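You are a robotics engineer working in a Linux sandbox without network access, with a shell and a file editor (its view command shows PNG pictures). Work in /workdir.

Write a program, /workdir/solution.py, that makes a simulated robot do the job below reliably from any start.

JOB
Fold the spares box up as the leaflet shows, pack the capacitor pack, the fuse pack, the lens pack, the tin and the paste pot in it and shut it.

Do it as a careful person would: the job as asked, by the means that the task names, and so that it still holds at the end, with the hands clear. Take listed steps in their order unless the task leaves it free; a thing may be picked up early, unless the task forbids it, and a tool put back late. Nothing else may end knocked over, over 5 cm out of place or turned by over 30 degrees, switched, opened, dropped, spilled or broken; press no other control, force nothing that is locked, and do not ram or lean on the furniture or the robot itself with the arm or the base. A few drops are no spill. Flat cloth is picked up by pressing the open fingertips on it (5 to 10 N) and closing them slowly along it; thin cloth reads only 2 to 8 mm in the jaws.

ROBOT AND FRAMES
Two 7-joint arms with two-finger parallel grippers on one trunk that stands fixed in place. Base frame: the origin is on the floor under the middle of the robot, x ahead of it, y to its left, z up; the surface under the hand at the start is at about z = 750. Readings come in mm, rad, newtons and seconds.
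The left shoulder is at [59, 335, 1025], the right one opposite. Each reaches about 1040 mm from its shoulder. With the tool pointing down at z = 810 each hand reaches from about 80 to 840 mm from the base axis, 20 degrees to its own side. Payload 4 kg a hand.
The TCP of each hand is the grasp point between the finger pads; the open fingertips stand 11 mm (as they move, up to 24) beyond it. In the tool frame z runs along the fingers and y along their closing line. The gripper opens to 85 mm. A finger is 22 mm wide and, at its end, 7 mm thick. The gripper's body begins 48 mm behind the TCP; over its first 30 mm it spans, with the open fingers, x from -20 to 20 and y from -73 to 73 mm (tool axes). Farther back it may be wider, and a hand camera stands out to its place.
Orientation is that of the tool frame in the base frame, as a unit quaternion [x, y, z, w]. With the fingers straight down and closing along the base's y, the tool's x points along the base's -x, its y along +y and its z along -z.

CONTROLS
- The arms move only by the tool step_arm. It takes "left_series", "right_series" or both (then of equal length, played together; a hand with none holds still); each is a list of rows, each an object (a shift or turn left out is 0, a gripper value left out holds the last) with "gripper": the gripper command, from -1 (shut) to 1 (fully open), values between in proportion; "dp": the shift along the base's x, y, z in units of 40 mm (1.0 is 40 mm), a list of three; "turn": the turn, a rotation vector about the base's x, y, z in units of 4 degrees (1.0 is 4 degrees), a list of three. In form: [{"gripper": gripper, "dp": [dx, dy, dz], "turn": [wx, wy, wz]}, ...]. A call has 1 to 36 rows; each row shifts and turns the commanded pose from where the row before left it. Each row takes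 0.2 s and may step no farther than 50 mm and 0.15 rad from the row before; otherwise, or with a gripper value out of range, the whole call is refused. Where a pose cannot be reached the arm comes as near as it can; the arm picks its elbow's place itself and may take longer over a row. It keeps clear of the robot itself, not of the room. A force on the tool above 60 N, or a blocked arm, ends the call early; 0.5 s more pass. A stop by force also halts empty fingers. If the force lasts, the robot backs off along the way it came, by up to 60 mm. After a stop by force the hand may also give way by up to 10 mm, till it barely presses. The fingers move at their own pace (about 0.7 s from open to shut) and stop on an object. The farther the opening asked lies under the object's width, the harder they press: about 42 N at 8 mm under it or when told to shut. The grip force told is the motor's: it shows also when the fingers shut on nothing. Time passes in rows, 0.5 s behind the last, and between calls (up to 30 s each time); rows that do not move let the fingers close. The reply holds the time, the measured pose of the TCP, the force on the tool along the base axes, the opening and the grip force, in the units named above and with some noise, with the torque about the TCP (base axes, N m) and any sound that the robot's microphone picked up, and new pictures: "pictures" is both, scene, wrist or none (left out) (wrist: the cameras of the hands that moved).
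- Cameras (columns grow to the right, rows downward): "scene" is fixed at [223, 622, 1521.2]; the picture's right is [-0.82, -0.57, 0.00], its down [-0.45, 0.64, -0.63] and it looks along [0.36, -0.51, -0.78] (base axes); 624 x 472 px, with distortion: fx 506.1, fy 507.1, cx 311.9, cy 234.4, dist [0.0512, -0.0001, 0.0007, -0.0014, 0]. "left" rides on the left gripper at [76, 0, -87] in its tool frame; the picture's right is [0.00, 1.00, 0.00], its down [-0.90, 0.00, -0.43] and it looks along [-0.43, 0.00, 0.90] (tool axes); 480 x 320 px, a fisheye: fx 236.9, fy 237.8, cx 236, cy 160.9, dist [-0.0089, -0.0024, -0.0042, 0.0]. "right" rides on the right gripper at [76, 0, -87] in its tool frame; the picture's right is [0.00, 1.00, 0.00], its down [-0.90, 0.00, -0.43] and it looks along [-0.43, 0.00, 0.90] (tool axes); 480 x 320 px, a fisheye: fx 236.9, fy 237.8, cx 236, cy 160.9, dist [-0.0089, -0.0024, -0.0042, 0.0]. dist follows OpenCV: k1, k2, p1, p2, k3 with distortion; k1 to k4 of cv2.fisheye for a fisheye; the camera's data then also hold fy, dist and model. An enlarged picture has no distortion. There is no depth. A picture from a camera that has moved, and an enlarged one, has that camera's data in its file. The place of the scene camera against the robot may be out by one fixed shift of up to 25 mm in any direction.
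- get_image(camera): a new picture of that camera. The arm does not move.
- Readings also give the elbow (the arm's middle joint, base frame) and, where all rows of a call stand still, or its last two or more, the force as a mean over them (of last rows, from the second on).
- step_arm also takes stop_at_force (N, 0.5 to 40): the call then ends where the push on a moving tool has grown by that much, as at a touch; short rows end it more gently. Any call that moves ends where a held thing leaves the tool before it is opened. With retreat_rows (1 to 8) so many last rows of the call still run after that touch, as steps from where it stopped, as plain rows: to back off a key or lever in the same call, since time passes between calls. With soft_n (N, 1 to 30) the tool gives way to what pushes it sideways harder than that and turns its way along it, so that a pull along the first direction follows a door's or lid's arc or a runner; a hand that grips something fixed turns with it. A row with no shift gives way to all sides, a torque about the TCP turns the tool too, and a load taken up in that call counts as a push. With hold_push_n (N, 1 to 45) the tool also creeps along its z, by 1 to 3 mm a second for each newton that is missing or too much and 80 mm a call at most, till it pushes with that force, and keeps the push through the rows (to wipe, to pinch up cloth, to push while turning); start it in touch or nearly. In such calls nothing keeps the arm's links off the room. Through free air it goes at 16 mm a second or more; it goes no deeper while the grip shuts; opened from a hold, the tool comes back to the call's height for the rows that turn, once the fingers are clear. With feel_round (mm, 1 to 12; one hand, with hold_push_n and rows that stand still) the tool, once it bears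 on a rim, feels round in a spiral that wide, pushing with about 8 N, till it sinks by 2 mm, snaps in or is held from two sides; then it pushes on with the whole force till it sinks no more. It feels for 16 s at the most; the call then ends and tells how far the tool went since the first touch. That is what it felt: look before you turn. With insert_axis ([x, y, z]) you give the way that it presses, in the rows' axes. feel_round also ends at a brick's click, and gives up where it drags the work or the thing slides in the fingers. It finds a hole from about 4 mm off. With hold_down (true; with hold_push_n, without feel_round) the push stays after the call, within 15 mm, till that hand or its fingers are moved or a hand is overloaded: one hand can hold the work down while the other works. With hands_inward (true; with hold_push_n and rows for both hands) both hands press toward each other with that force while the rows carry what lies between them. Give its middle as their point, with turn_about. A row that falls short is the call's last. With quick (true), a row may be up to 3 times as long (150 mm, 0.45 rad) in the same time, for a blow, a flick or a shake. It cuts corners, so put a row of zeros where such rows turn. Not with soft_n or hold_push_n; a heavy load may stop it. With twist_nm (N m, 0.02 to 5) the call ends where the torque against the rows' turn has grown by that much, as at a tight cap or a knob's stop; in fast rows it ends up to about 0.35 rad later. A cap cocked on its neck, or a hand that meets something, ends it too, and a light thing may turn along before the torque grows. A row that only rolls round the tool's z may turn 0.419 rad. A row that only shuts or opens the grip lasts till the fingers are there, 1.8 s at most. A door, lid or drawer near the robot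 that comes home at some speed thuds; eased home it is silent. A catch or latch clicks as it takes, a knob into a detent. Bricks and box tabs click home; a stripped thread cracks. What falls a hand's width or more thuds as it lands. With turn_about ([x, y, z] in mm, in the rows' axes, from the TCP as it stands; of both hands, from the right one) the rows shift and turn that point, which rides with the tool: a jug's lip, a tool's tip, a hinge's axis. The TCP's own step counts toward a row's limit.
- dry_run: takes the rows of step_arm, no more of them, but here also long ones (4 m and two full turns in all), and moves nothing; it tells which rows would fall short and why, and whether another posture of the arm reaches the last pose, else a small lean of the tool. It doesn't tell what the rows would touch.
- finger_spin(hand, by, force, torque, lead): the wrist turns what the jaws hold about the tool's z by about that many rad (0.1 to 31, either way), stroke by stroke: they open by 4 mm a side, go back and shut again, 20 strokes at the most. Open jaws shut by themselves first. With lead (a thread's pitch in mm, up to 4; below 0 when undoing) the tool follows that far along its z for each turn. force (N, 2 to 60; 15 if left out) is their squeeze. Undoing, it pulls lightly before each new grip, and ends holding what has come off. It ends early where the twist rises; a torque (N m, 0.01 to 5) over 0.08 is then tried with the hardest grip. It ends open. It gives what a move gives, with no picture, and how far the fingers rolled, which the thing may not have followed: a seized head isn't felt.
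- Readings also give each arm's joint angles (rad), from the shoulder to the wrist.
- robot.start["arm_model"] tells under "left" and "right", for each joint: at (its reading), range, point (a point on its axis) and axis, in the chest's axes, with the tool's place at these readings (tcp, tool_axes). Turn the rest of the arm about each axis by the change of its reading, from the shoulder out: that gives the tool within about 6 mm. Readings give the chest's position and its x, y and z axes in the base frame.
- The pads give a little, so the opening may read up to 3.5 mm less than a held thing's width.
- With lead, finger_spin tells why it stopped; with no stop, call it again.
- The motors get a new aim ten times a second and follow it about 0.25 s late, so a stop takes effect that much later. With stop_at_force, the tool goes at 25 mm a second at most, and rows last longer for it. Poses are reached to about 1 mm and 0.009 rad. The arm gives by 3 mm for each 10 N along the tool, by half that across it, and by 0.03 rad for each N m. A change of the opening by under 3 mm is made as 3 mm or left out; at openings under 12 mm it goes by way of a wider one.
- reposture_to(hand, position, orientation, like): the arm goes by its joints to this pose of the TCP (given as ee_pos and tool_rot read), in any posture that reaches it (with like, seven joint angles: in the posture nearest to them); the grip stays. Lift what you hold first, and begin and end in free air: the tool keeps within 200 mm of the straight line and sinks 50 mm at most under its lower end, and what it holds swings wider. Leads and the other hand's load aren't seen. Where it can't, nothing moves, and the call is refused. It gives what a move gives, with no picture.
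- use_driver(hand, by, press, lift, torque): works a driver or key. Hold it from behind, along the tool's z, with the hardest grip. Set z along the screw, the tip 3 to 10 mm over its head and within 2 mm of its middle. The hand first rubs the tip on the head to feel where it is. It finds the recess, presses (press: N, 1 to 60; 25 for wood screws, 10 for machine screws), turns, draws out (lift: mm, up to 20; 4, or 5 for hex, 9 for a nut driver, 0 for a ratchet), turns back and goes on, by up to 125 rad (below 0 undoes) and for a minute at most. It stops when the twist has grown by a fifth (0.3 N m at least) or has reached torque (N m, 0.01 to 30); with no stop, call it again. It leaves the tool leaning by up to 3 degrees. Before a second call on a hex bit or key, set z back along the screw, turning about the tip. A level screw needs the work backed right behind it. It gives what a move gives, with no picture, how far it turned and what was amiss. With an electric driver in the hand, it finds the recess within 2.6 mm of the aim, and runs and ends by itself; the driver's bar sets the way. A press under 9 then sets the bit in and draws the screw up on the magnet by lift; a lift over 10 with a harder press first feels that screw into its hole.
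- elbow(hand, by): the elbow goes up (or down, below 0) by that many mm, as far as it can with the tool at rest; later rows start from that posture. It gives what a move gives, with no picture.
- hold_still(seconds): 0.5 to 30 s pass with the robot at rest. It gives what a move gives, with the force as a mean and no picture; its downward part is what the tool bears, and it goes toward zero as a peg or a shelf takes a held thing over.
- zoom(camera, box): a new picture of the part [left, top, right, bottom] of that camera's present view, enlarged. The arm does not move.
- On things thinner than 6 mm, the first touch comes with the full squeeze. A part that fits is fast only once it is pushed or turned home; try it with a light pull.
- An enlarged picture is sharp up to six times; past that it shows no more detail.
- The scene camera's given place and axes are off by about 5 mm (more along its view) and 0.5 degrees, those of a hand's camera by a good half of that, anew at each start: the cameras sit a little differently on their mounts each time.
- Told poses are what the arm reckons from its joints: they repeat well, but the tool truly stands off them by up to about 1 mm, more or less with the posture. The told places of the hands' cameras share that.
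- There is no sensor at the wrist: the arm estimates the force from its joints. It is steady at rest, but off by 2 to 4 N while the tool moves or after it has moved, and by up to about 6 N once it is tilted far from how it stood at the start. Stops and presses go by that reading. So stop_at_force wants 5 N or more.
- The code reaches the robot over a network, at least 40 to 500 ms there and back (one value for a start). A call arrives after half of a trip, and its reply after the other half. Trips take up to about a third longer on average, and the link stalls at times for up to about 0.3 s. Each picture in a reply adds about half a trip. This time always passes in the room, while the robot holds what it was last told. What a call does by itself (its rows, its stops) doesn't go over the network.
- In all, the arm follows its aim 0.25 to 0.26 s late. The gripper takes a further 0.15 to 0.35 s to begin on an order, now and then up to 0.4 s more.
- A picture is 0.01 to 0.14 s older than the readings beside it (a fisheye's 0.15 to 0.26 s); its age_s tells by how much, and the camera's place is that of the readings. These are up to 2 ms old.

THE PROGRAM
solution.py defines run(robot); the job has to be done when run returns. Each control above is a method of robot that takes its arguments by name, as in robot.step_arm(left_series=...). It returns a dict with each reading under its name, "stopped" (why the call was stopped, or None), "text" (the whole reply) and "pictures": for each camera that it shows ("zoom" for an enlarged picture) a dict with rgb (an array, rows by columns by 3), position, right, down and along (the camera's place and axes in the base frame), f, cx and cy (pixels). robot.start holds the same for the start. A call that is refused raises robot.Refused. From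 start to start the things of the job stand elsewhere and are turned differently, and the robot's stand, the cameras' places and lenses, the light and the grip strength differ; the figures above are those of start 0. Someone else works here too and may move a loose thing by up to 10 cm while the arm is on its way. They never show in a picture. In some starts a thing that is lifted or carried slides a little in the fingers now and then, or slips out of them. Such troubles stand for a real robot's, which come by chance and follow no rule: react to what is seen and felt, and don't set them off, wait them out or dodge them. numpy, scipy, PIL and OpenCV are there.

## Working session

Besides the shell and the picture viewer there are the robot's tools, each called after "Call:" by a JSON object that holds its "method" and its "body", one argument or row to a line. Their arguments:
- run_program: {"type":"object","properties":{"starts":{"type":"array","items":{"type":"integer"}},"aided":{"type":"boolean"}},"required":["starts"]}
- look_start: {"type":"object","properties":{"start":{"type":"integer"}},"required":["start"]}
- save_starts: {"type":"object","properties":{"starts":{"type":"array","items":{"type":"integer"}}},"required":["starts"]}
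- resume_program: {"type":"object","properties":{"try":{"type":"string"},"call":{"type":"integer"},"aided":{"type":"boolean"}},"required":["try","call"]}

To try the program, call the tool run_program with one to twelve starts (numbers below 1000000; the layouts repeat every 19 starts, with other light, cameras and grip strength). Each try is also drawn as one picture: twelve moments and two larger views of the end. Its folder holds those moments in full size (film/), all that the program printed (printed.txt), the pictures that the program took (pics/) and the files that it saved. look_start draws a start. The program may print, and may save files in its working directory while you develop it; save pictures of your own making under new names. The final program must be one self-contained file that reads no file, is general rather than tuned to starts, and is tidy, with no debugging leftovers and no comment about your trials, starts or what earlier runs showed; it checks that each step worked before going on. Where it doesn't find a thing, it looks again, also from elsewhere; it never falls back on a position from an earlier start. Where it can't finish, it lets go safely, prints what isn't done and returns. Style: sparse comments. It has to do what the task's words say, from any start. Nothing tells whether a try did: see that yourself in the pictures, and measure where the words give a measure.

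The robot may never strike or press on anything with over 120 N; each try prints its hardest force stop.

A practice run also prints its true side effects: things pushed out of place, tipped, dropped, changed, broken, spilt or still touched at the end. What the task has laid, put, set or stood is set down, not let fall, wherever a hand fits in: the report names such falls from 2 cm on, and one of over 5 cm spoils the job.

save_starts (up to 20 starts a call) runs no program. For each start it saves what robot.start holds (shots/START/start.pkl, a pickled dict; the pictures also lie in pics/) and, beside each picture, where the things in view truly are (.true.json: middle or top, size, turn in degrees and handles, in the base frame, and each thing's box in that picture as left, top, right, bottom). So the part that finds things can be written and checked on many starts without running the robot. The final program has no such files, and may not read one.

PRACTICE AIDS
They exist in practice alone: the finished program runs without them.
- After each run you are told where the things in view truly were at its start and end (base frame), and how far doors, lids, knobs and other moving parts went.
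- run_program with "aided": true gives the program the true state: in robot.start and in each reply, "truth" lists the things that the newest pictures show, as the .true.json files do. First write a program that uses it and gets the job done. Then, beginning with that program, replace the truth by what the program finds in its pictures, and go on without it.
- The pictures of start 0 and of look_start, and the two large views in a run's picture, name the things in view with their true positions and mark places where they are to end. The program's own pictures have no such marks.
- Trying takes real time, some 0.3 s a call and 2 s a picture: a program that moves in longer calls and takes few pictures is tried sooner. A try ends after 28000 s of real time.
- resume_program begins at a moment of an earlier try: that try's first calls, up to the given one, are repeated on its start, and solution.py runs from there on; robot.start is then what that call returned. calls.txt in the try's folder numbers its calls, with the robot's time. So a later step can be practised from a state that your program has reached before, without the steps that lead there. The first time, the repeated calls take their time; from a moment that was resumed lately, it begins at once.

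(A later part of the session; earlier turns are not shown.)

View /workdir/tmp/m0.png

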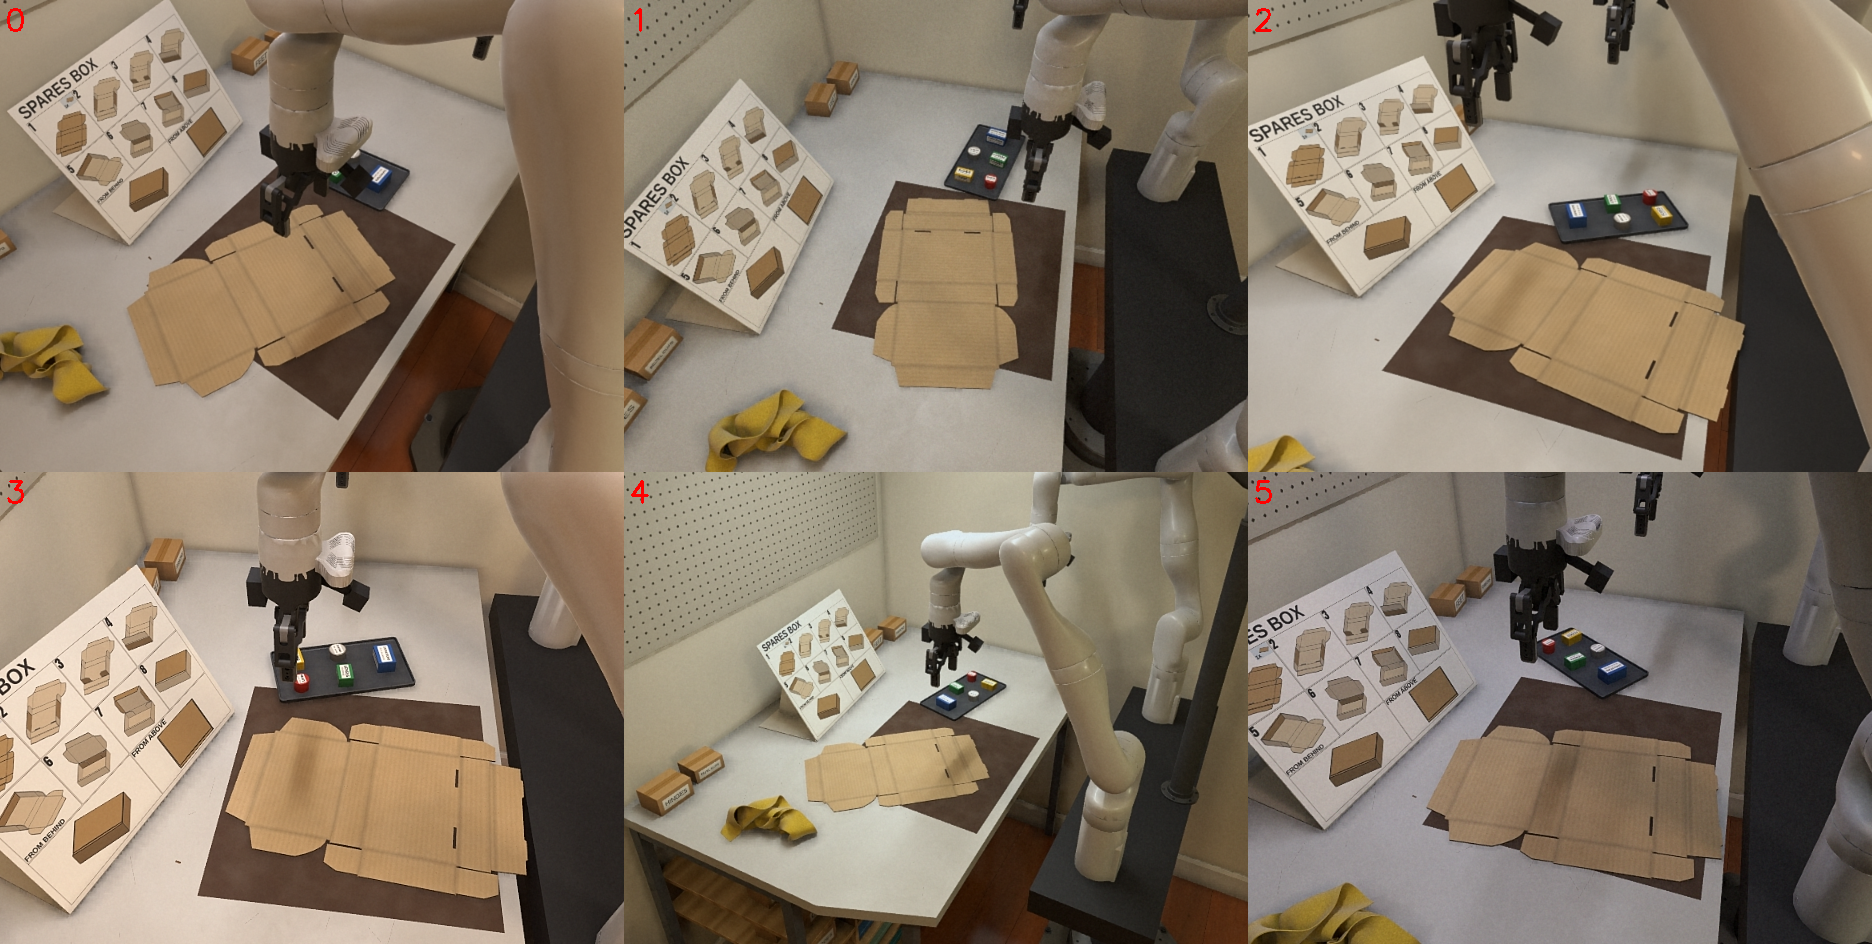

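View /workdir/tmp/m6.png

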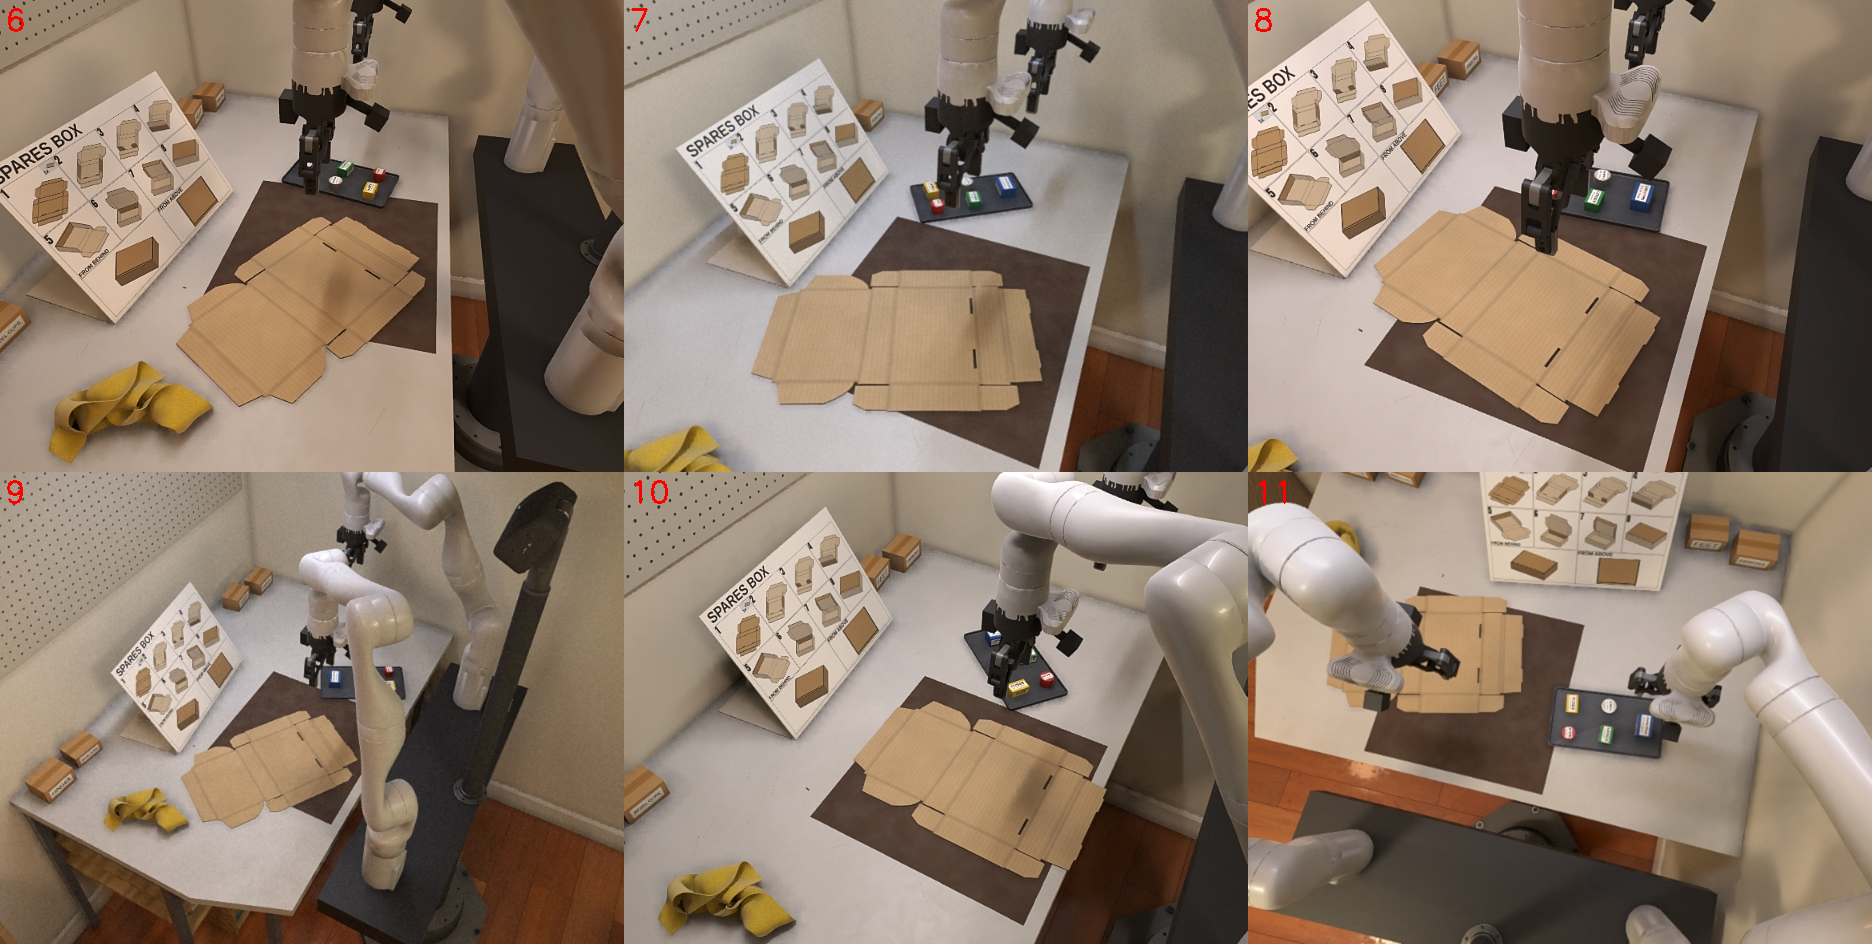

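View /workdir/tmp/m12.png

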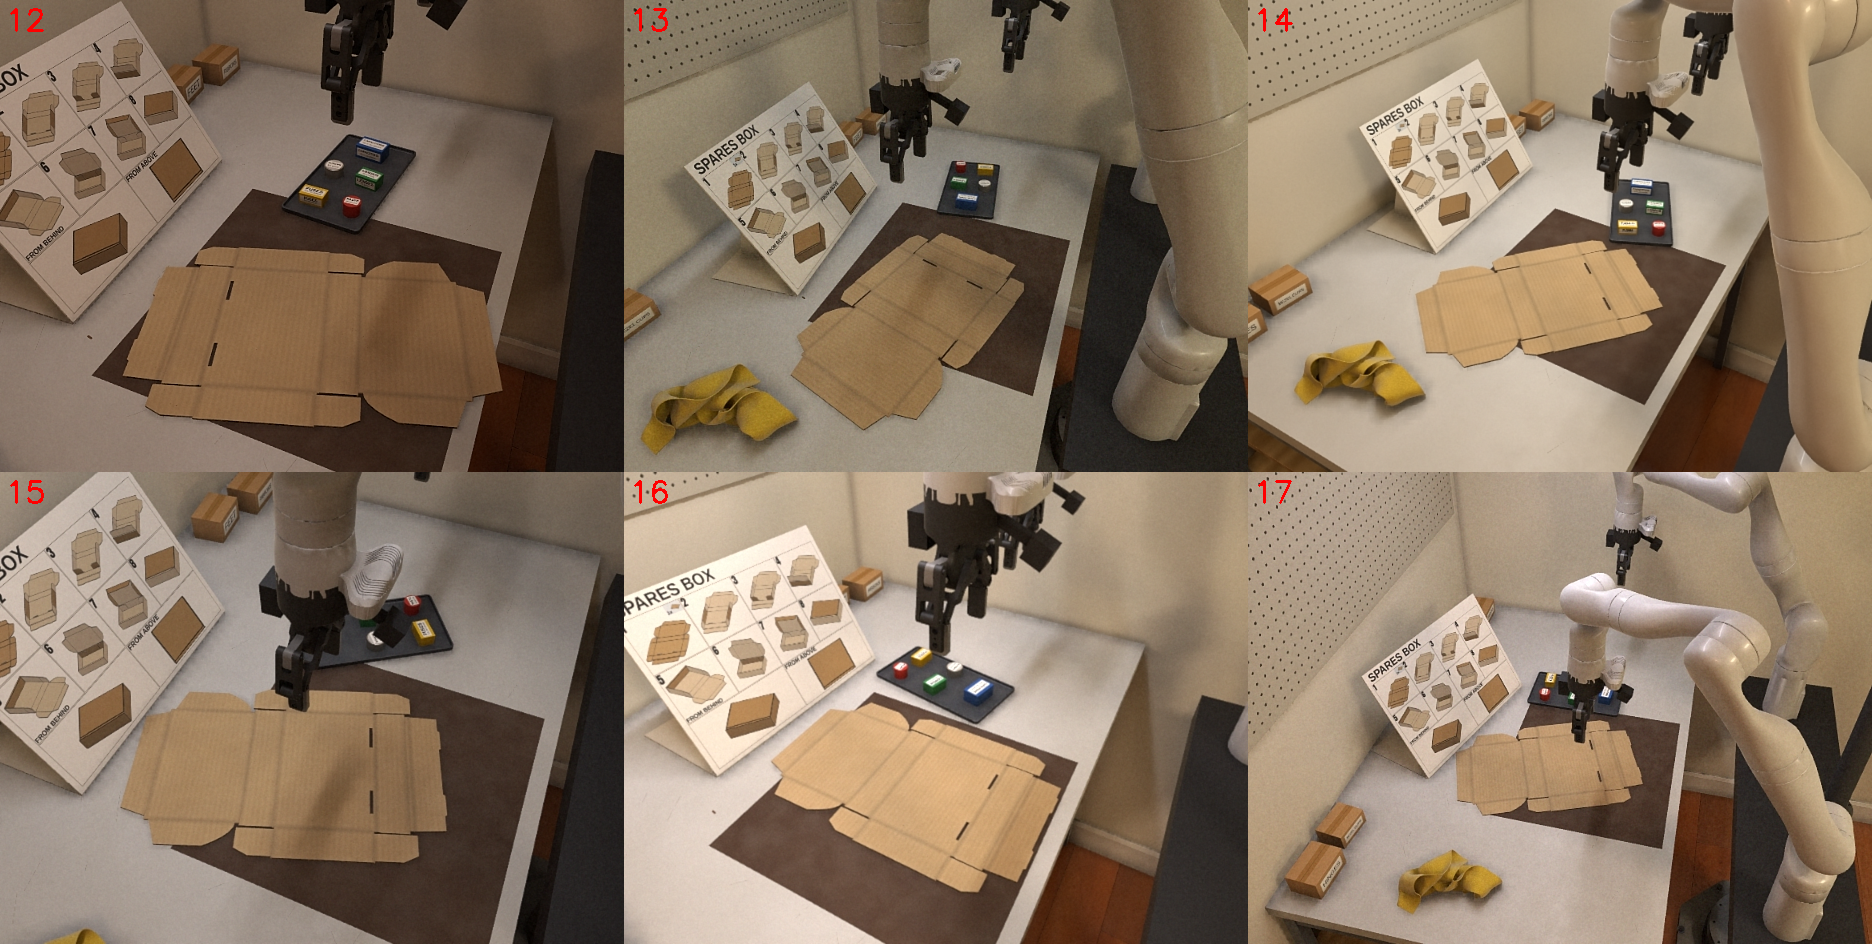

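```bash
cd /workdir; cat > solution.py <<'E'
import numpy as np
from scipy.spatial.transform import Rotation as R
def run(robot):
    s=robot.start
    print([t['name'] for t in s.get('truth',[])] if isinstance(s.get('truth'),list) else s.get('truth'))
    rows=[{"dp":[-0.5,0,0.5]}]*10
    r=robot.step_arm(left_series=[{"dp":[-0.25,0.3,0.3]}]*10,pictures='both')
    print(r['text'])
    for b in ([0,0,250,250],[0,60,125,185],[60,0,185,125],[120,0,245,125],[120,80,245,205],[50,120,175,245]):
        r=robot.zoom(camera='scene',box=b)
        print(r['text'])
        print({k:(v if k!='rgb' else v.shape) for k,v in r['pictures']['zoom'].items()})
    r=robot.zoom(camera='scene',box=[120,190,410,410])
    r=robot.zoom(camera='scene',box=[270,190,410,330])
    r=robot.zoom(camera='scene',box=[120,250,270,410])
    r=robot.zoom(camera='left',box=[100,20,380,260])
    print(r['text'])
    print({k:(v if k!='rgb' else v.shape) for k,v in r['pictures']['zoom'].items()})
    print(r.get('truth'))
E
```

```text
(no output)
```

Call:
{"method": "run_program", "body": {
  "starts": [0],
  "aided": true
}}

```text
start 0: the program ran to its end; ended at 6 s after 11 calls; force stops 0; side effects: none; picture: runs/002_start0/film.png
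truly, at the start (base frame, mm): spares box middle [537.0, 205.0, 752.0], turned -26.0 degrees; capacitor pack middle [531.0, -96.0, 767.0], turned 90.0 degrees; spares box inside top [538.0, 206.0, 753.0], turned -26.0 degrees; fuse pack middle [702.0, -119.0, 764.0], turned 97.0 degrees; lens pack middle [615.0, -61.0, 765.0], turned 88.0 degrees; tin middle [618.0, -128.0, 764.0], turned 99.0 degrees; paste pot middle [699.0, -50.0, 766.0], turned 99.0 degrees; spares box left side middle [426.0, 259.0, 752.0], turned to 0.0 degrees (shut 90.0, open 0.0); spares box left back ear middle [467.0, 343.0, 752.0], turned to 0.0 degrees (shut 90.0, open 0.0); spares box back wall middle [579.0, 290.0, 752.0], turned to -0.0 degrees (shut 90.0, open 0.0); spares box front wall middle [496.0, 120.0, 752.0], turned to -0.0 degrees (shut 90.0, open 0.0); spares box left front ear middle [384.0, 172.0, 752.0], turned to 0.0 degrees (shut 90.0, open 0.0); spares box wall top middle [485.0, 96.0, 752.0], turned to 0.0 degrees (shut 90.0, open 0.0); spares box inner wall middle [474.0, 74.0, 752.0], turned to 0.0 degrees (shut 90.0, open 0.0); spares box left lid wing middle [516.0, 422.0, 752.0], turned to 0.0 degrees (shut 90.0, open 0.0); spares box lid middle [617.0, 370.0, 752.0], turned to -0.0 degrees (shut 90.0, open 0.0)
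truly, at the end (base frame, mm): spares box middle [537.0, 205.0, 752.0], turned -26.0 degrees; capacitor pack middle [531.0, -96.0, 767.0], turned 90.0 degrees; spares box inside top [538.0, 206.0, 753.0], turned -26.0 degrees; fuse pack middle [702.0, -119.0, 764.0], turned 97.0 degrees; lens pack middle [615.0, -61.0, 765.0], turned 88.0 degrees; tin middle [618.0, -128.0, 764.0], turned 99.0 degrees; paste pot middle [699.0, -50.0, 766.0], turned 99.0 degrees; spares box left back ear middle [467.0, 343.0, 752.0], turned to 0.0 degrees (shut 90.0, open 0.0); spares box left side middle [426.0, 259.0, 752.0], turned to 0.0 degrees (shut 90.0, open 0.0); black parts tray middle [616.0, -92.0, 755.0], turned 93.0 degrees; spares box left lid wing middle [516.0, 422.0, 752.0], turned to 0.0 degrees (shut 90.0, open 0.0); spares box left front ear middle [384.0, 172.0, 752.0], turned to 0.0 degrees (shut 90.0, open 0.0); spares box inner wall middle [474.0, 74.0, 752.0], turned to 0.0 degrees (shut 90.0, open 0.0); spares box back wall middle [579.0, 290.0, 752.0], turned to -0.0 degrees (shut 90.0, open 0.0); spares box lid middle [617.0, 370.0, 752.0], turned to -0.0 degrees (shut 90.0, open 0.0); spares box wall top middle [485.0, 96.0, 752.0], turned to 0.0 degrees (shut 90.0, open 0.0)
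truly, parts that move: spares box left side turns from 90 (shut) to 0 (open) degrees: 0 at the start, 0 to 0 on the way, 0 at the end; spares box left back ear turns from 90 (shut) to 0 (open) degrees: 0 at the start, 0 to 0 on the way, 0 at the end; spares box back wall turns from 90 (shut) to 0 (open) degrees: -0 at the start, -0 to -0 on the way, -0 at the end; spares box front wall turns from 90 (shut) to 0 (open) degrees: -0 at the start, -0 to -0 on the way, -0 at the end; spares box left front ear turns from 90 (shut) to 0 (open) degrees: 0 at the start, 0 to 0 on the way, 0 at the end; spares box wall top turns from 90 (shut) to 0 (open) degrees: 0 at the start, 0 to 0 on the way, 0 at the end; spares box inner wall turns from 90 (shut) to 0 (open) degrees: 0 at the start, 0 to 0 on the way, 0 at the end; spares box left lid wing turns from 90 (shut) to 0 (open) degrees: 0 at the start, 0 to 0 on the way, 0 at the end
1.0, -96.0, 767.0], 'size': [52.0, 34.0, 26.0], 'yaw': 90.0, 'tilt': 0, 'foot_top_z': [754.0, 780.0]}, {'name': 'spares box inside', 'top': [538.0, 206.0, 753.0], 'size': [176.0, 106.0], 'yaw': -26.0}, {'name': 'fuse pack', 'centre': [702.0, -119.0, 764.0], 'size': [42.0, 26.0, 20.0], 'yaw': 97.0, 'tilt': 0, 'foot_top_z': [754.0, 774.0]}, {'name': 'lens pack', 'centre': [615.0, -61.0, 765.0], 'size': [40.0, 28.0, 22.0], 'yaw': 88.0, 'tilt': 0, 'foot_top_z': [754.0, 776.0]}, {'name': 'tin', 'centre': [618.0, -128.0, 764.0], 'size': [34.0, 34.0, 20.0], 'yaw': 99.0, 'tilt': 0, 'foot_top_z': [754.0, 774.0]}, {'name': 'paste pot', 'centre': [699.0, -50.0, 766.0], 'size': [30.0, 30.0, 24.0], 'yaw': 99.0, 'tilt': 0, 'foot_top_z': [754.0, 778.0]}, {'name': 'spares box left back ear', 'centre': [467.0, 343.0, 752.0], 'handles': [[483.0, 356.0, 752.0]], 'moves':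 'turns', 'axis': [0.9, -0.44, 0.0], 'pivot': [455.0, 320.0, 752.0], 'now': 0.0, 'shut_open': [90.0, 0.0]}, {'name': 'spares box left side', 'centre': [426.0, 259.0, 752.0], 'moves': 'turns', 'axis': [0.44, 0.9, 0.0], 'pivot': [446.0, 249.0, 752.0], 'now': 0.0, 'shut_open': [90.0, 0.0]}, {'name': 'black parts tray', 'centre': [616.0, -92.0, 755.0], 'size': [140.0, 260.0, 10.0], 'yaw': 93.0, 'tilt': 0, 'foot_top_z': [750.0, 760.0]}, {'name': 'spares box left lid wing', 'centre': [516.0, 422.0, 752.0], 'handles': [[509.0, 436.0, 752.0]], 'moves': 'turns', 'axis': [0.44, 0.9, 0.0], 'pivot': [530.0, 412.0, 752.0], 'now': 0.0, 'shut_open': [90.0, 0.0]}, {'name': 'spares box left front ear', 'centre': [384.0, 172.0, 752.0], 'handles': [[382.0, 148.0, 752.0]], 'moves': 'turns', 'axis': [-0.9, 0.44, 0.0], 'pivot': [395.0, 198.0, 752.0], 'now': 0.0, 'shut_open': [90.0, 0.0]}, {'name': 'spares box inner wall', 'centre': [474.0, 74.0, 752.0], 'handles': [[468.0, 61.0, 752.0]], 'moves': 'turns', 'axis': [-0.9, 0.44, 0.0], 'pivot': [484.0, 94.0, 752.0], 'now': 0.0, 'shut_open': [90.0, 0.0]}, {'name': 'spares box back wall', 'centre': [579.0, 290.0, 752.0], 'moves': 'turns', 'axis': [0.9, -0.44, 0.0], 'pivot': [569.0, 269.0, 752.0], 'now': -0.0, 'shut_open': [90.0, 0.0]}, {'name': 'spares box lid', 'centre': [617.0, 370.0, 752.0], 'moves': 'turns', 'axis': [0.9, -0.44, 0.0], 'pivot': [588.0, 310.0, 752.0], 'now': -0.0, 'shut_open': [90.0, 0.0]}, {'name': 'spares box wall top', 'centre': [485.0, 96.0, 752.0], 'moves': 'turns', 'axis': [-0.9, 0.44, 0.0], 'pivot': [487.0, 100.0, 752.0], 'now': 0.0, 'shut_open': [90.0, 0.0]}]
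```

```bash
cd /workdir; ls -R runs; cat runs/002_start0/calls.txt; cut -c1-400 runs/002_start0/printed.txt | head -70
```

```text
runs:
002_start0

runs/002_start0:
calls.txt
film
film.png
pics
printed.txt
solution.py

runs/002_start0/film:
00_0s.png
01_0s.png
02_0s.png
03_3s.png
04_3s.png
05_3s.png
06_3s.png
07_3s.png
08_3s.png
09_6s.png
10_6s.png
11_6s.png

runs/002_start0/pics:
000_left.json
000_left.png
000_right.json
000_right.png
000_scene.json
000_scene.png
001_left.json
001_left.png
001_scene.json
001_scene.png
002_zoom.json
002_zoom.png
003_zoom.json
003_zoom.png
004_zoom.json
004_zoom.png
005_zoom.json
005_zoom.png
006_zoom.json
006_zoom.png
007_zoom.json
007_zoom.png
008_zoom.json
008_zoom.png
009_zoom.json
009_zoom.png
010_zoom.json
010_zoom.png
011_zoom.json
011_zoom.png
1 2.8 s step_arm
2 3.2 s zoom
3 3.5 s zoom
4 3.7 s zoom
5 4.0 s zoom
6 4.3 s zoom
7 4.6 s zoom
8 4.9 s zoom
9 5.2 s zoom
10 5.5 s zoom
11 5.8 s zoom
['spares box', 'capacitor pack', 'spares box inside', 'fuse pack', 'lens pack', 'tin', 'paste pot', 'spares box left side', 'spares box left back ear', 'spares box back wall', 'spares box front wall', 'spares box left front ear', 'spares box wall top', 'spares box inner wall', 'spares box left lid wing', 'spares box lid']
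time: 2.8
left_ee_pos: [386.1, 361.4, 1131.0]
left_tool_rot: [0.0, 1.0, 0.001, 0.001]
left_contact_force: [1.1, 1.4, -0.9]
left_wrist_torque: [-0.03, 0.13, -0.07]
left_grip_width: 85.1
left_finger_force: 0.2
left_joint angles: [-1.218, 0.168, -1.304, 1.531, 0.162, 1.566, 3.06]
left_elbow: [72.9, 394.1, 1440.9]
right_ee_pos: [414.6, -199.0, 1077.3]
right_tool_rot: [0.0, 1.0, 0.002, 0.0]
right_contact_force: [-0.2, -0.3, 0.4]
right_wrist_torque: [0.02, -0.06, 0.04]
right_grip_width: 85.1
right_finger_force: 0.0
right_joint angles: [-0.449, 0.314, -1.077, 1.555, 0.278, 1.436, 2.498]
right_elbow: [169.2, -392.1, 1427.0]
left joints allow a turn about the tool's z of: [0.873, -6.283]
chest position: [-0.3, -0.0, 1024.8]
chest axes: [[1.0, 0.0, 0.0], [0.0, 1.0, 0.0], [0.0, 0.0, 1.0]]
1.91 times; it has an f, cx and cy of its own
{'position': array([ 223. ,  622. , 1521.2]), 'right': array([-0.8203, -0.5719,  0.    ]), 'down': array([-0.4453,  0.6387, -0.6276]), 'along': array([ 0.3589, -0.5148, -0.7786]), 'f': 965.7, 'cx': 596.1, 'cy': 441.4, 'age_s': 0.016, 'rgb': (471, 624, 3)}
3.82 times; it has an f, cx and cy of its own
{'position': array([ 223. ,  622. , 1521.2]), 'right': array([-0.8203, -0.5719,  0.    ]), 'down': array([-0.4453,  0.6387, -0.6276]), 'along': array([ 0.3589, -0.5148, -0.7786]), 'f': 1932.6, 'cx': 1193.1, 'cy': 656.1, 'age_s': 0.04, 'rgb': (471, 624, 3)}
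3.82 times; it has an f, cx and cy of its own
{'position': array([ 223. ,  622. , 1521.2]), 'right': array([-0.8203, -0.5719,  0.    ]), 'down': array([-0.4453,  0.6387, -0.6276]), 'along': array([ 0.3589, -0.5148, -0.7786]), 'f': 1935.0, 'cx': 1024.6, 'cy': 882.5, 'age_s': 0.044, 'rgb': (471, 624, 3)}
3.82 times; it has an f, cx and cy of its own
{'position': array([ 223. ,  622. , 1521.2]), 'right': array([-0.8203, -0.5719,  0.    ]), 'down': array([-0.4453,  0.6387, -0.6276]), 'along': array([ 0.3589, -0.5148, -0.7786]), 'f': 1935.0, 'cx': 800.9, 'cy': 884.6, 'age_s': 0.036, 'rgb': (471, 624, 3)}
3.80 times; it has an f, cx and cy of its own
{'position': array([ 223. ,  622. , 1521.2]), 'right': array([-0.8203, -0.5719,  0.    ]), 'down': array([-0.4453,  0.6387, -0.6276]), 'along': array([ 0.3589, -0.5148, -0.7786]), 'f': 1921.4, 'cx': 799.2, 'cy': 581.9, 'age_s': 0.017, 'rgb': (471, 624, 3)}
3.80 times; it has an f, cx and cy of its own
{'position': array([ 223. ,  622. , 1521.2]), 'right': array([-0.8203, -0.5719,  0.    ]), 'down': array([-0.4453,  0.6387, -0.6276]), 'along': array([ 0.3589, -0.5148, -0.7786]), 'f': 1923.9, 'cx': 1060.3, 'cy': 431.0, 'age_s': 0.018, 'rgb': (471, 624, 3)}
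1.27 times; it has an f, cx and cy of its own
{'position': array([ 309.5,  361.5, 1216.6]), 'right': array([-0.0031,  1.    , -0.0011]), 'down': array([0.903 , 0.0032, 0.4298]), 'along': array([ 4.298e-01,  4.000e-04, -9.030e-01]), 'f': 301.6, 'cx': 230.4, 'cy': 283.2, 'age_s': 0.217, 'rgb': (480, 480, 3)}
[{'name': 'spares box', 'centre': [537.0, 205.0, 752.0], 'size': [203.0, 143.0, 3.0], 'yaw': -26.0, 'tilt': 0, 'foot_top_z': [750.0, 753.0]}, {'name': 'capacitor pack', 'centre': [531.0, -96.0, 767.0], 'size': [52.0, 34.0, 26.0], 'yaw': 90.0, 'tilt': 0, 'foot_top_z': [754.0, 780.0]}, {'name': 'spares box inside', 'top': [538.0, 206.0, 753.0], 'size': [176.0, 106.0], 'yaw': -26.0}, {'name': 'fuse p
```

View /workdir/runs/002_start0/pics/002_zoom.png

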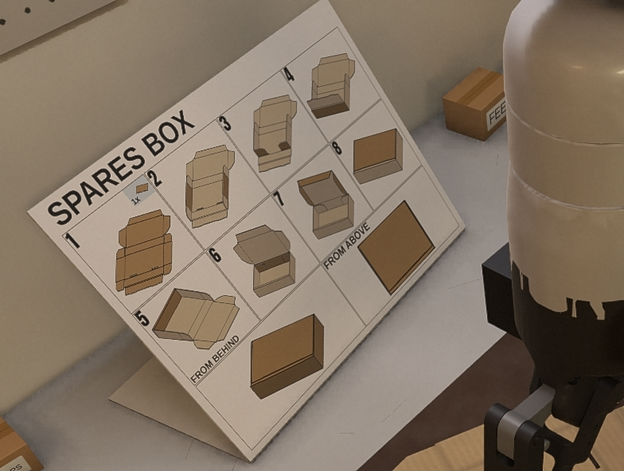

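View /workdir/runs/002_start0/pics/008_zoom.png

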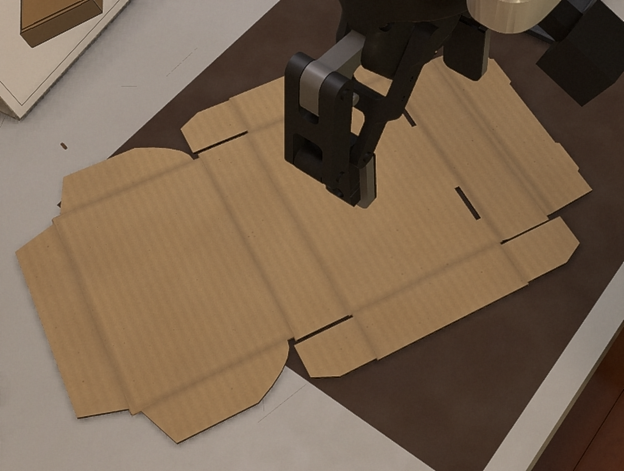

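View /workdir/runs/002_start0/film.png

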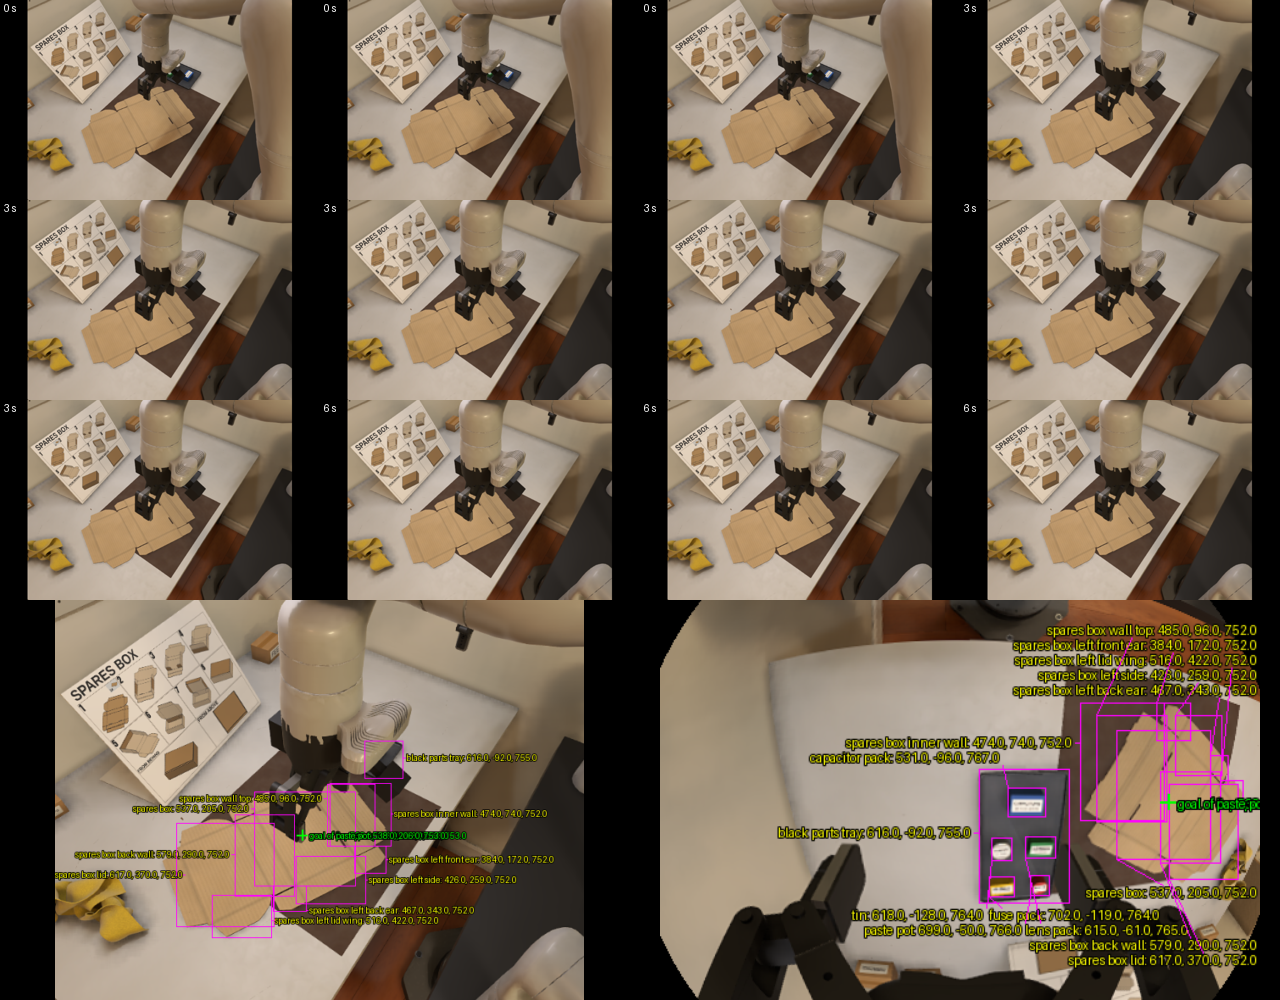

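```bash
cd /workdir; cat > solution.py <<'E'
import numpy as np
from scipy.spatial.transform import Rotation as R
def goto(robot,st,hand,p,rot,grip=None,v=45,w=0.13,**kw):
    p0=np.array(st[hand+'_ee_pos']); r0=R.from_quat(st[hand+'_tool_rot'])
    d=np.array(p)-p0; rv=(rot*r0.inv()).as_rotvec()
    n=int(max(np.ceil(np.linalg.norm(d)/v),np.ceil(np.linalg.norm(rv)/w),1))
    row={'dp':list(d/n/40),'turn':list(np.degrees(rv)/n/4)}
    if grip is not None: row['gripper']=grip
    return robot.step_arm(**{hand+'_series':[row]*n},**kw)
def run(robot):
    s=robot.start
    down=R.from_quat([0,1,0,0])
    r=goto(robot,s,'left',[590,200,1060],R.from_euler('z',-19,degrees=True)*R.from_euler('y',-30,degrees=True)*down,pictures='both')
    print(r['text'])
    for b in ([90,40,390,260],[90,40,240,150],[240,40,390,150],[90,110,240,220],[240,110,390,220]):
        r=robot.zoom(camera='left',box=b)
    print(r.get('truth'))
E
```

```text
(no output)
```

Call:
{"method": "run_program", "body": {
  "starts": [3],
  "aided": true
}}

```text
start 3: the program ran to its end; ended at 3 s after 6 calls; force stops 0; side effects: none; picture: runs/003_start3/film.png
truly, at the start (base frame, mm): spares box middle [343.0, 129.0, 752.0], turned -94.0 degrees; capacitor pack middle [403.0, -184.0, 767.0], turned 104.0 degrees; spares box inside top [344.0, 129.0, 753.0], turned -94.0 degrees; fuse pack middle [575.0, -163.0, 764.0], turned 111.0 degrees; lens pack middle [475.0, -129.0, 765.0], turned 102.0 degrees; tin middle [495.0, -193.0, 764.0], turned 113.0 degrees; paste pot middle [554.0, -97.0, 766.0], turned 113.0 degrees; spares box lid middle [525.0, 115.0, 752.0], turned to 0.0 degrees (shut 90.0, open 0.0); spares box lid flap middle [610.0, 108.0, 752.0],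 turned to 0.0 degrees (shut 90.0, open 0.0); spares box right lid wing middle [519.0, 1.0, 752.0], turned to 0.0 degrees (shut 90.0, open 0.0); spares box back wall middle [437.0, 122.0, 752.0], turned to -0.0 degrees (shut 90.0, open 0.0); spares box right back ear middle [426.0, -2.0, 752.0], turned to 0.0 degrees (shut 90.0, open 0.0); spares box left lid wing middle [537.0, 228.0, 752.0], turned to 0.0 degrees (shut 90.0, open 0.0); spares box left back ear middle [446.0, 245.0, 752.0], turned to 0.0 degrees (shut 90.0, open 0.0); spares box right side middle [333.0, 5.0, 752.0], turned to 0.0 degrees (shut 90.0, open 0.0); leaflet middle [825.0, 142.0, 883.0], turned -109.0 degrees
truly, at the end (base frame, mm): spares box middle [343.0, 129.0, 752.0], turned -94.0 degrees; capacitor pack middle [403.0, -184.0, 767.0], turned 104.0 degrees; spares box inside top [344.0, 129.0, 753.0], turned -94.0 degrees; fuse pack middle [575.0, -163.0, 764.0], turned 111.0 degrees; lens pack middle [475.0, -129.0, 765.0], turned 102.0 degrees; tin middle [495.0, -193.0, 764.0], turned 113.0 degrees; paste pot middle [554.0, -97.0, 766.0], turned 113.0 degrees; spares box left lid wing middle [537.0, 228.0, 752.0], turned to 0.0 degrees (shut 90.0, open 0.0); spares box lid flap middle [610.0, 108.0, 752.0], turned to 0.0 degrees (shut 90.0, open 0.0); spares box lid middle [525.0, 115.0, 752.0], turned to 0.0 degrees (shut 90.0, open 0.0); leaflet middle [825.0, 142.0, 883.0], turned -109.0 degrees; spares box left back ear middle [446.0, 245.0, 752.0], turned to 0.0 degrees (shut 90.0, open 0.0); spares box back wall middle [437.0, 122.0, 752.0], turned to -0.0 degrees (shut 90.0, open 0.0); black parts tray middle [484.0, -159.0, 755.0], turned 107.0 degrees; spares box right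 lid wing middle [519.0, 1.0, 752.0], turned to 0.0 degrees (shut 90.0, open 0.0); spares box left side middle [352.0, 253.0, 752.0], turned to 0.0 degrees (shut 90.0, open 0.0)
truly, parts that move: spares box lid turns from 90 (shut) to 0 (open) degrees: 0 at the start, 0 to 0 on the way, 0 at the end; spares box lid flap turns from 90 (shut) to 0 (open) degrees: 0 at the start, 0 to 0 on the way, 0 at the end; spares box right lid wing turns from 90 (shut) to 0 (open) degrees: 0 at the start, 0 to 0 on the way, 0 at the end; spares box back wall turns from 90 (shut) to 0 (open) degrees: -0 at the start, -0 to -0 on the way, -0 at the end; spares box right back ear turns from 90 (shut) to 0 (open) degrees: 0 at the start, 0 to 0 on the way, 0 at the end; spares box left lid wing turns from 90 (shut) to 0 (open) degrees: 0 at the start, 0 to 0 on the way, 0 at the end; spares box left back ear turns from 90 (shut) to 0 (open) degrees: 0 at the start, 0 to 0 on the way, 0 at the end; spares box right side turns from 90 (shut) to 0 (open) degrees: 0 at the start, 0 to 0 on the way, 0 at the end
citor pack', 'centre': [403.0, -184.0, 767.0], 'size': [52.0, 34.0, 26.0], 'yaw': 104.0, 'tilt': 0, 'foot_top_z': [754.0, 780.0]}, {'name': 'spares box inside', 'top': [344.0, 129.0, 753.0], 'size': [176.0, 106.0], 'yaw': -94.0}, {'name': 'fuse pack', 'centre': [575.0, -163.0, 764.0], 'size': [42.0, 26.0, 20.0], 'yaw': 111.0, 'tilt': 0, 'foot_top_z': [754.0, 774.0]}, {'name': 'lens pack', 'centre': [475.0, -129.0, 765.0], 'size': [40.0, 28.0, 22.0], 'yaw': 102.0, 'tilt': 0, 'foot_top_z': [754.0, 776.0]}, {'name': 'tin', 'centre': [495.0, -193.0, 764.0], 'size': [34.0, 34.0, 20.0], 'yaw': 113.0, 'tilt': 0, 'foot_top_z': [754.0, 774.0]}, {'name': 'paste pot', 'centre': [554.0, -97.0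, 766.0], 'size': [30.0, 30.0, 24.0], 'yaw': 113.0, 'tilt': 0, 'foot_top_z': [754.0, 778.0]}, {'name': 'spares box left lid wing', 'centre': [537.0, 228.0, 752.0], 'handles': [[548.0, 240.0, 752.0]], 'moves': 'turns', 'axis': [1.0, -0.08, 0.0], 'pivot': [533.0, 212.0, 752.0], 'now': 0.0, 'shut_open': [90.0, 0.0]}, {'name': 'spares box lid flap', 'centre': [610.0, 108.0, 752.0], 'handles': [[620.0, 108.0, 752.0]], 'moves': 'turns', 'axis': [-0.08, -1.0, 0.0], 'pivot': [591.0, 110.0, 752.0], 'now': 0.0, 'shut_open': [90.0, 0.0]}, {'name': 'spares box lid', 'centre': [525.0, 115.0, 752.0], 'moves': 'turns', 'axis': [-0.08, -1.0, 0.0], 'pivot': [459.0, 120.0, 752.0], 'now': 0.0, 'shut_open': [90.0, 0.0]}, {'name': 'leaflet', 'centre': [825.0, 142.0, 883.0], 'size': [420.0, 193.0, 265.0], 'yaw': -109.0, 'tilt': 0, 'foot_top_z': [750.0, 1015.0]}, {'name': 'spares box left back ear', 'centre': [446.0, 245.0, 752.0], 'handles': [[464.0, 235.0, 752.0]], 'moves': 'turns', 'axis': [-0.08, -1.0, 0.0], 'pivot': [420.0, 248.0, 752.0], 'now': 0.0, 'shut_open': [90.0, 0.0]}, {'name': 'spares box back wall', 'centre': [437.0, 122.0, 752.0], 'moves': 'turns', 'axis': [-0.08, -1.0, 0.0], 'pivot': [414.0, 124.0, 752.0], 'now': -0.0, 'shut_open': [90.0, 0.0]}, {'name': 'black parts tray', 'centre': [484.0, -159.0, 755.0], 'size': [140.0, 260.0, 10.0], 'yaw': 107.0, 'tilt': 0, 'foot_top_z': [750.0, 760.0]}, {'name': 'spares box right lid wing', 'centre': [519.0, 1.0, 752.0], 'handles': [[529.0, -12.0, 752.0]], 'moves': 'turns', 'axis': [-1.0, 0.08, 0.0], 'pivot': [518.0, 18.0, 752.0], 'now': 0.0, 'shut_open': [90.0, 0.0]}, {'name': 'spares box left side', 'centre': [352.0, 253.0, 752.0], 'moves': 'turns', 'axis': [1.0, -0.08, 0.0], 'pivot': [350.0, 230.0, 752.0], 'now': 0.0, 'shut_open': [90.0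, 0.0]}]
```

View /workdir/runs/003_start3/pics/002_zoom.png

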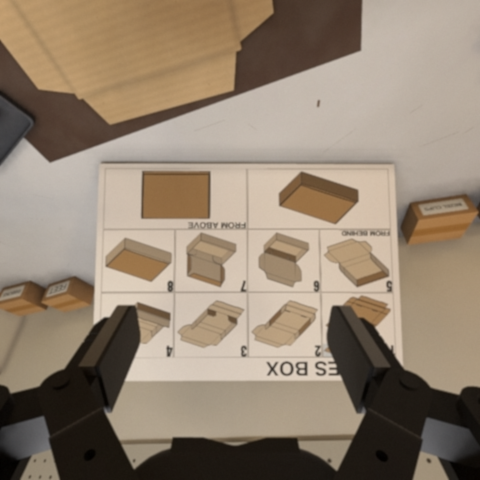

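View /workdir/runs/003_start3/pics/001_scene.png

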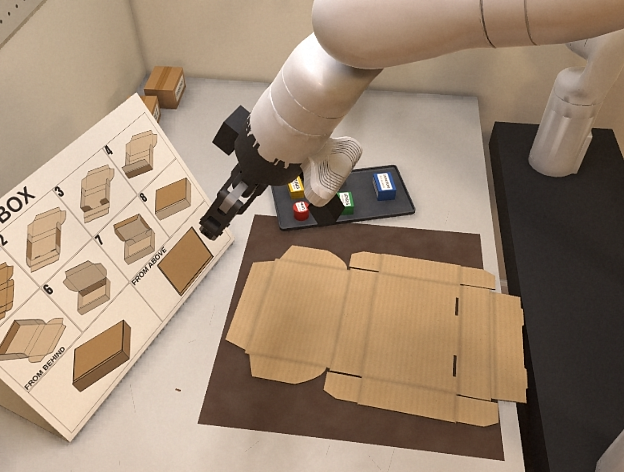

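```bash
cd /workdir; cat > solution.py <<'E'
def run(robot):
    for c in [(57,165),(104,137),(143,115),(175,98),(82,207),(132,180),(167,157),(199,137),(140,238),(210,193)]:
        r=robot.zoom(camera='scene',box=[c[0]-48,c[1]-36,c[0]+48,c[1]+36])
E
```

```text
(no output)
```

Call:
{"method": "run_program", "body": {
  "starts": [2]
}}

```text
start 2: the program ran to its end; ended at 2 s after 10 calls; force stops 0; side effects: none; picture: runs/004_start2/film.png
truly, at the start (base frame, mm): spares box middle [338.0, 40.0, 752.0], turned -99.0 degrees; capacitor pack middle [492.0, -219.0, 767.0], turned -62.0 degrees; spares box inside top [340.0, 40.0, 753.0], turned -99.0 degrees; fuse pack middle [330.0, -279.0, 764.0], turned -55.0 degrees; lens pack middle [435.0, -289.0, 765.0], turned -64.0 degrees; tin middle [401.0, -232.0, 764.0], turned -53.0 degrees; paste pot middle [365.0, -339.0, 766.0], turned -53.0 degrees; black parts tray middle [419.0, -263.0, 755.0], turned -59.0 degrees; spares box lid middle [519.0, 13.0, 752.0], turned to -0.0 degrees (shut 90.0, open 0.0); spares box lid flap middle [603.0, 0.0, 752.0], turned to 0.0 degrees (shut 90.0, open 0.0); spares box left lid wing middle [539.0, 125.0, 752.0], turned to 0.0 degrees (shut 90.0, open 0.0); spares box back wall middle [431.0, 26.0, 752.0], turned to -0.0 degrees (shut 90.0, open 0.0); spares box right lid wing middle [505.0, -101.0, 752.0], turned to 0.0 degrees (shut 90.0, open 0.0); spares box left back ear middle [449.0, 148.0, 752.0], turned to 0.0 degrees (shut 90.0, open 0.0); spares box right back ear middle [412.0, -97.0, 752.0], turned to 0.0 degrees (shut 90.0, open 0.0); leaflet middle [833.0, -111.0, 883.0], turned -97.0 degrees
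truly, at the end (base frame, mm): spares box middle [338.0, 40.0, 752.0], turned -99.0 degrees; capacitor pack middle [492.0, -219.0, 767.0], turned -62.0 degrees; spares box inside top [340.0, 40.0, 753.0], turned -99.0 degrees; fuse pack middle [330.0, -279.0, 764.0], turned -55.0 degrees; lens pack middle [435.0, -289.0, 765.0], turned -64.0 degrees; tin middle [401.0, -232.0, 764.0], turned -53.0 degrees; paste pot middle [365.0, -339.0, 766.0], turned -53.0 degrees; black parts tray middle [419.0, -263.0, 755.0], turned -59.0 degrees; spares box lid middle [519.0, 13.0, 752.0], turned to -0.0 degrees (shut 90.0, open 0.0); spares box lid flap middle [603.0, 0.0, 752.0], turned to 0.0 degrees (shut 90.0, open 0.0); spares box left lid wing middle [539.0, 125.0, 752.0], turned to 0.0 degrees (shut 90.0, open 0.0); spares box back wall middle [431.0, 26.0, 752.0], turned to -0.0 degrees (shut 90.0, open 0.0); spares box right lid wing middle [505.0, -101.0, 752.0], turned to 0.0 degrees (shut 90.0, open 0.0); spares box left back ear middle [449.0, 148.0, 752.0], turned to 0.0 degrees (shut 90.0, open 0.0); spares box right back ear middle [412.0, -97.0, 752.0], turned to 0.0 degrees (shut 90.0, open 0.0); leaflet middle [833.0, -111.0, 883.0], turned -97.0 degrees
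truly, parts that move: spares box lid turns from 90 (shut) to 0 (open) degrees: -0 at the start, -0 to -0 on the way, -0 at the end; spares box lid flap turns from 90 (shut) to 0 (open) degrees: 0 at the start, 0 to 0 on the way, 0 at the end; spares box left lid wing turns from 90 (shut) to 0 (open) degrees: 0 at the start, 0 to 0 on the way, 0 at the end; spares box back wall turns from 90 (shut) to 0 (open) degrees: -0 at the start, -0 to -0 on the way, -0 at the end; spares box right lid wing turns from 90 (shut) to 0 (open) degrees: 0 at the start, 0 to 0 on the way, 0 at the end; spares box left back ear turns from 90 (shut) to 0 (open) degrees: 0 at the start, 0 to 0 on the way, 0 at the end; spares box right back ear turns from 90 (shut) to 0 (open) degrees: 0 at the start, 0 to 0 on the way, 0 at the end
```

```bash
cd /workdir; python3 -c "
import cv2,numpy as np,glob
f=sorted(glob.glob('runs/004_start2/pics/*zoom.png'))
ims=[cv2.imread(x) for x in f]
cv2.imwrite('tmp/a.png',np.vstack([np.hstack(ims[:2]),np.hstack(ims[2:4])]))
cv2.imwrite('tmp/b.png',np.vstack([np.hstack(ims[4:7]),np.hstack(ims[7:10])]))
"
```

```text
(no output)
```

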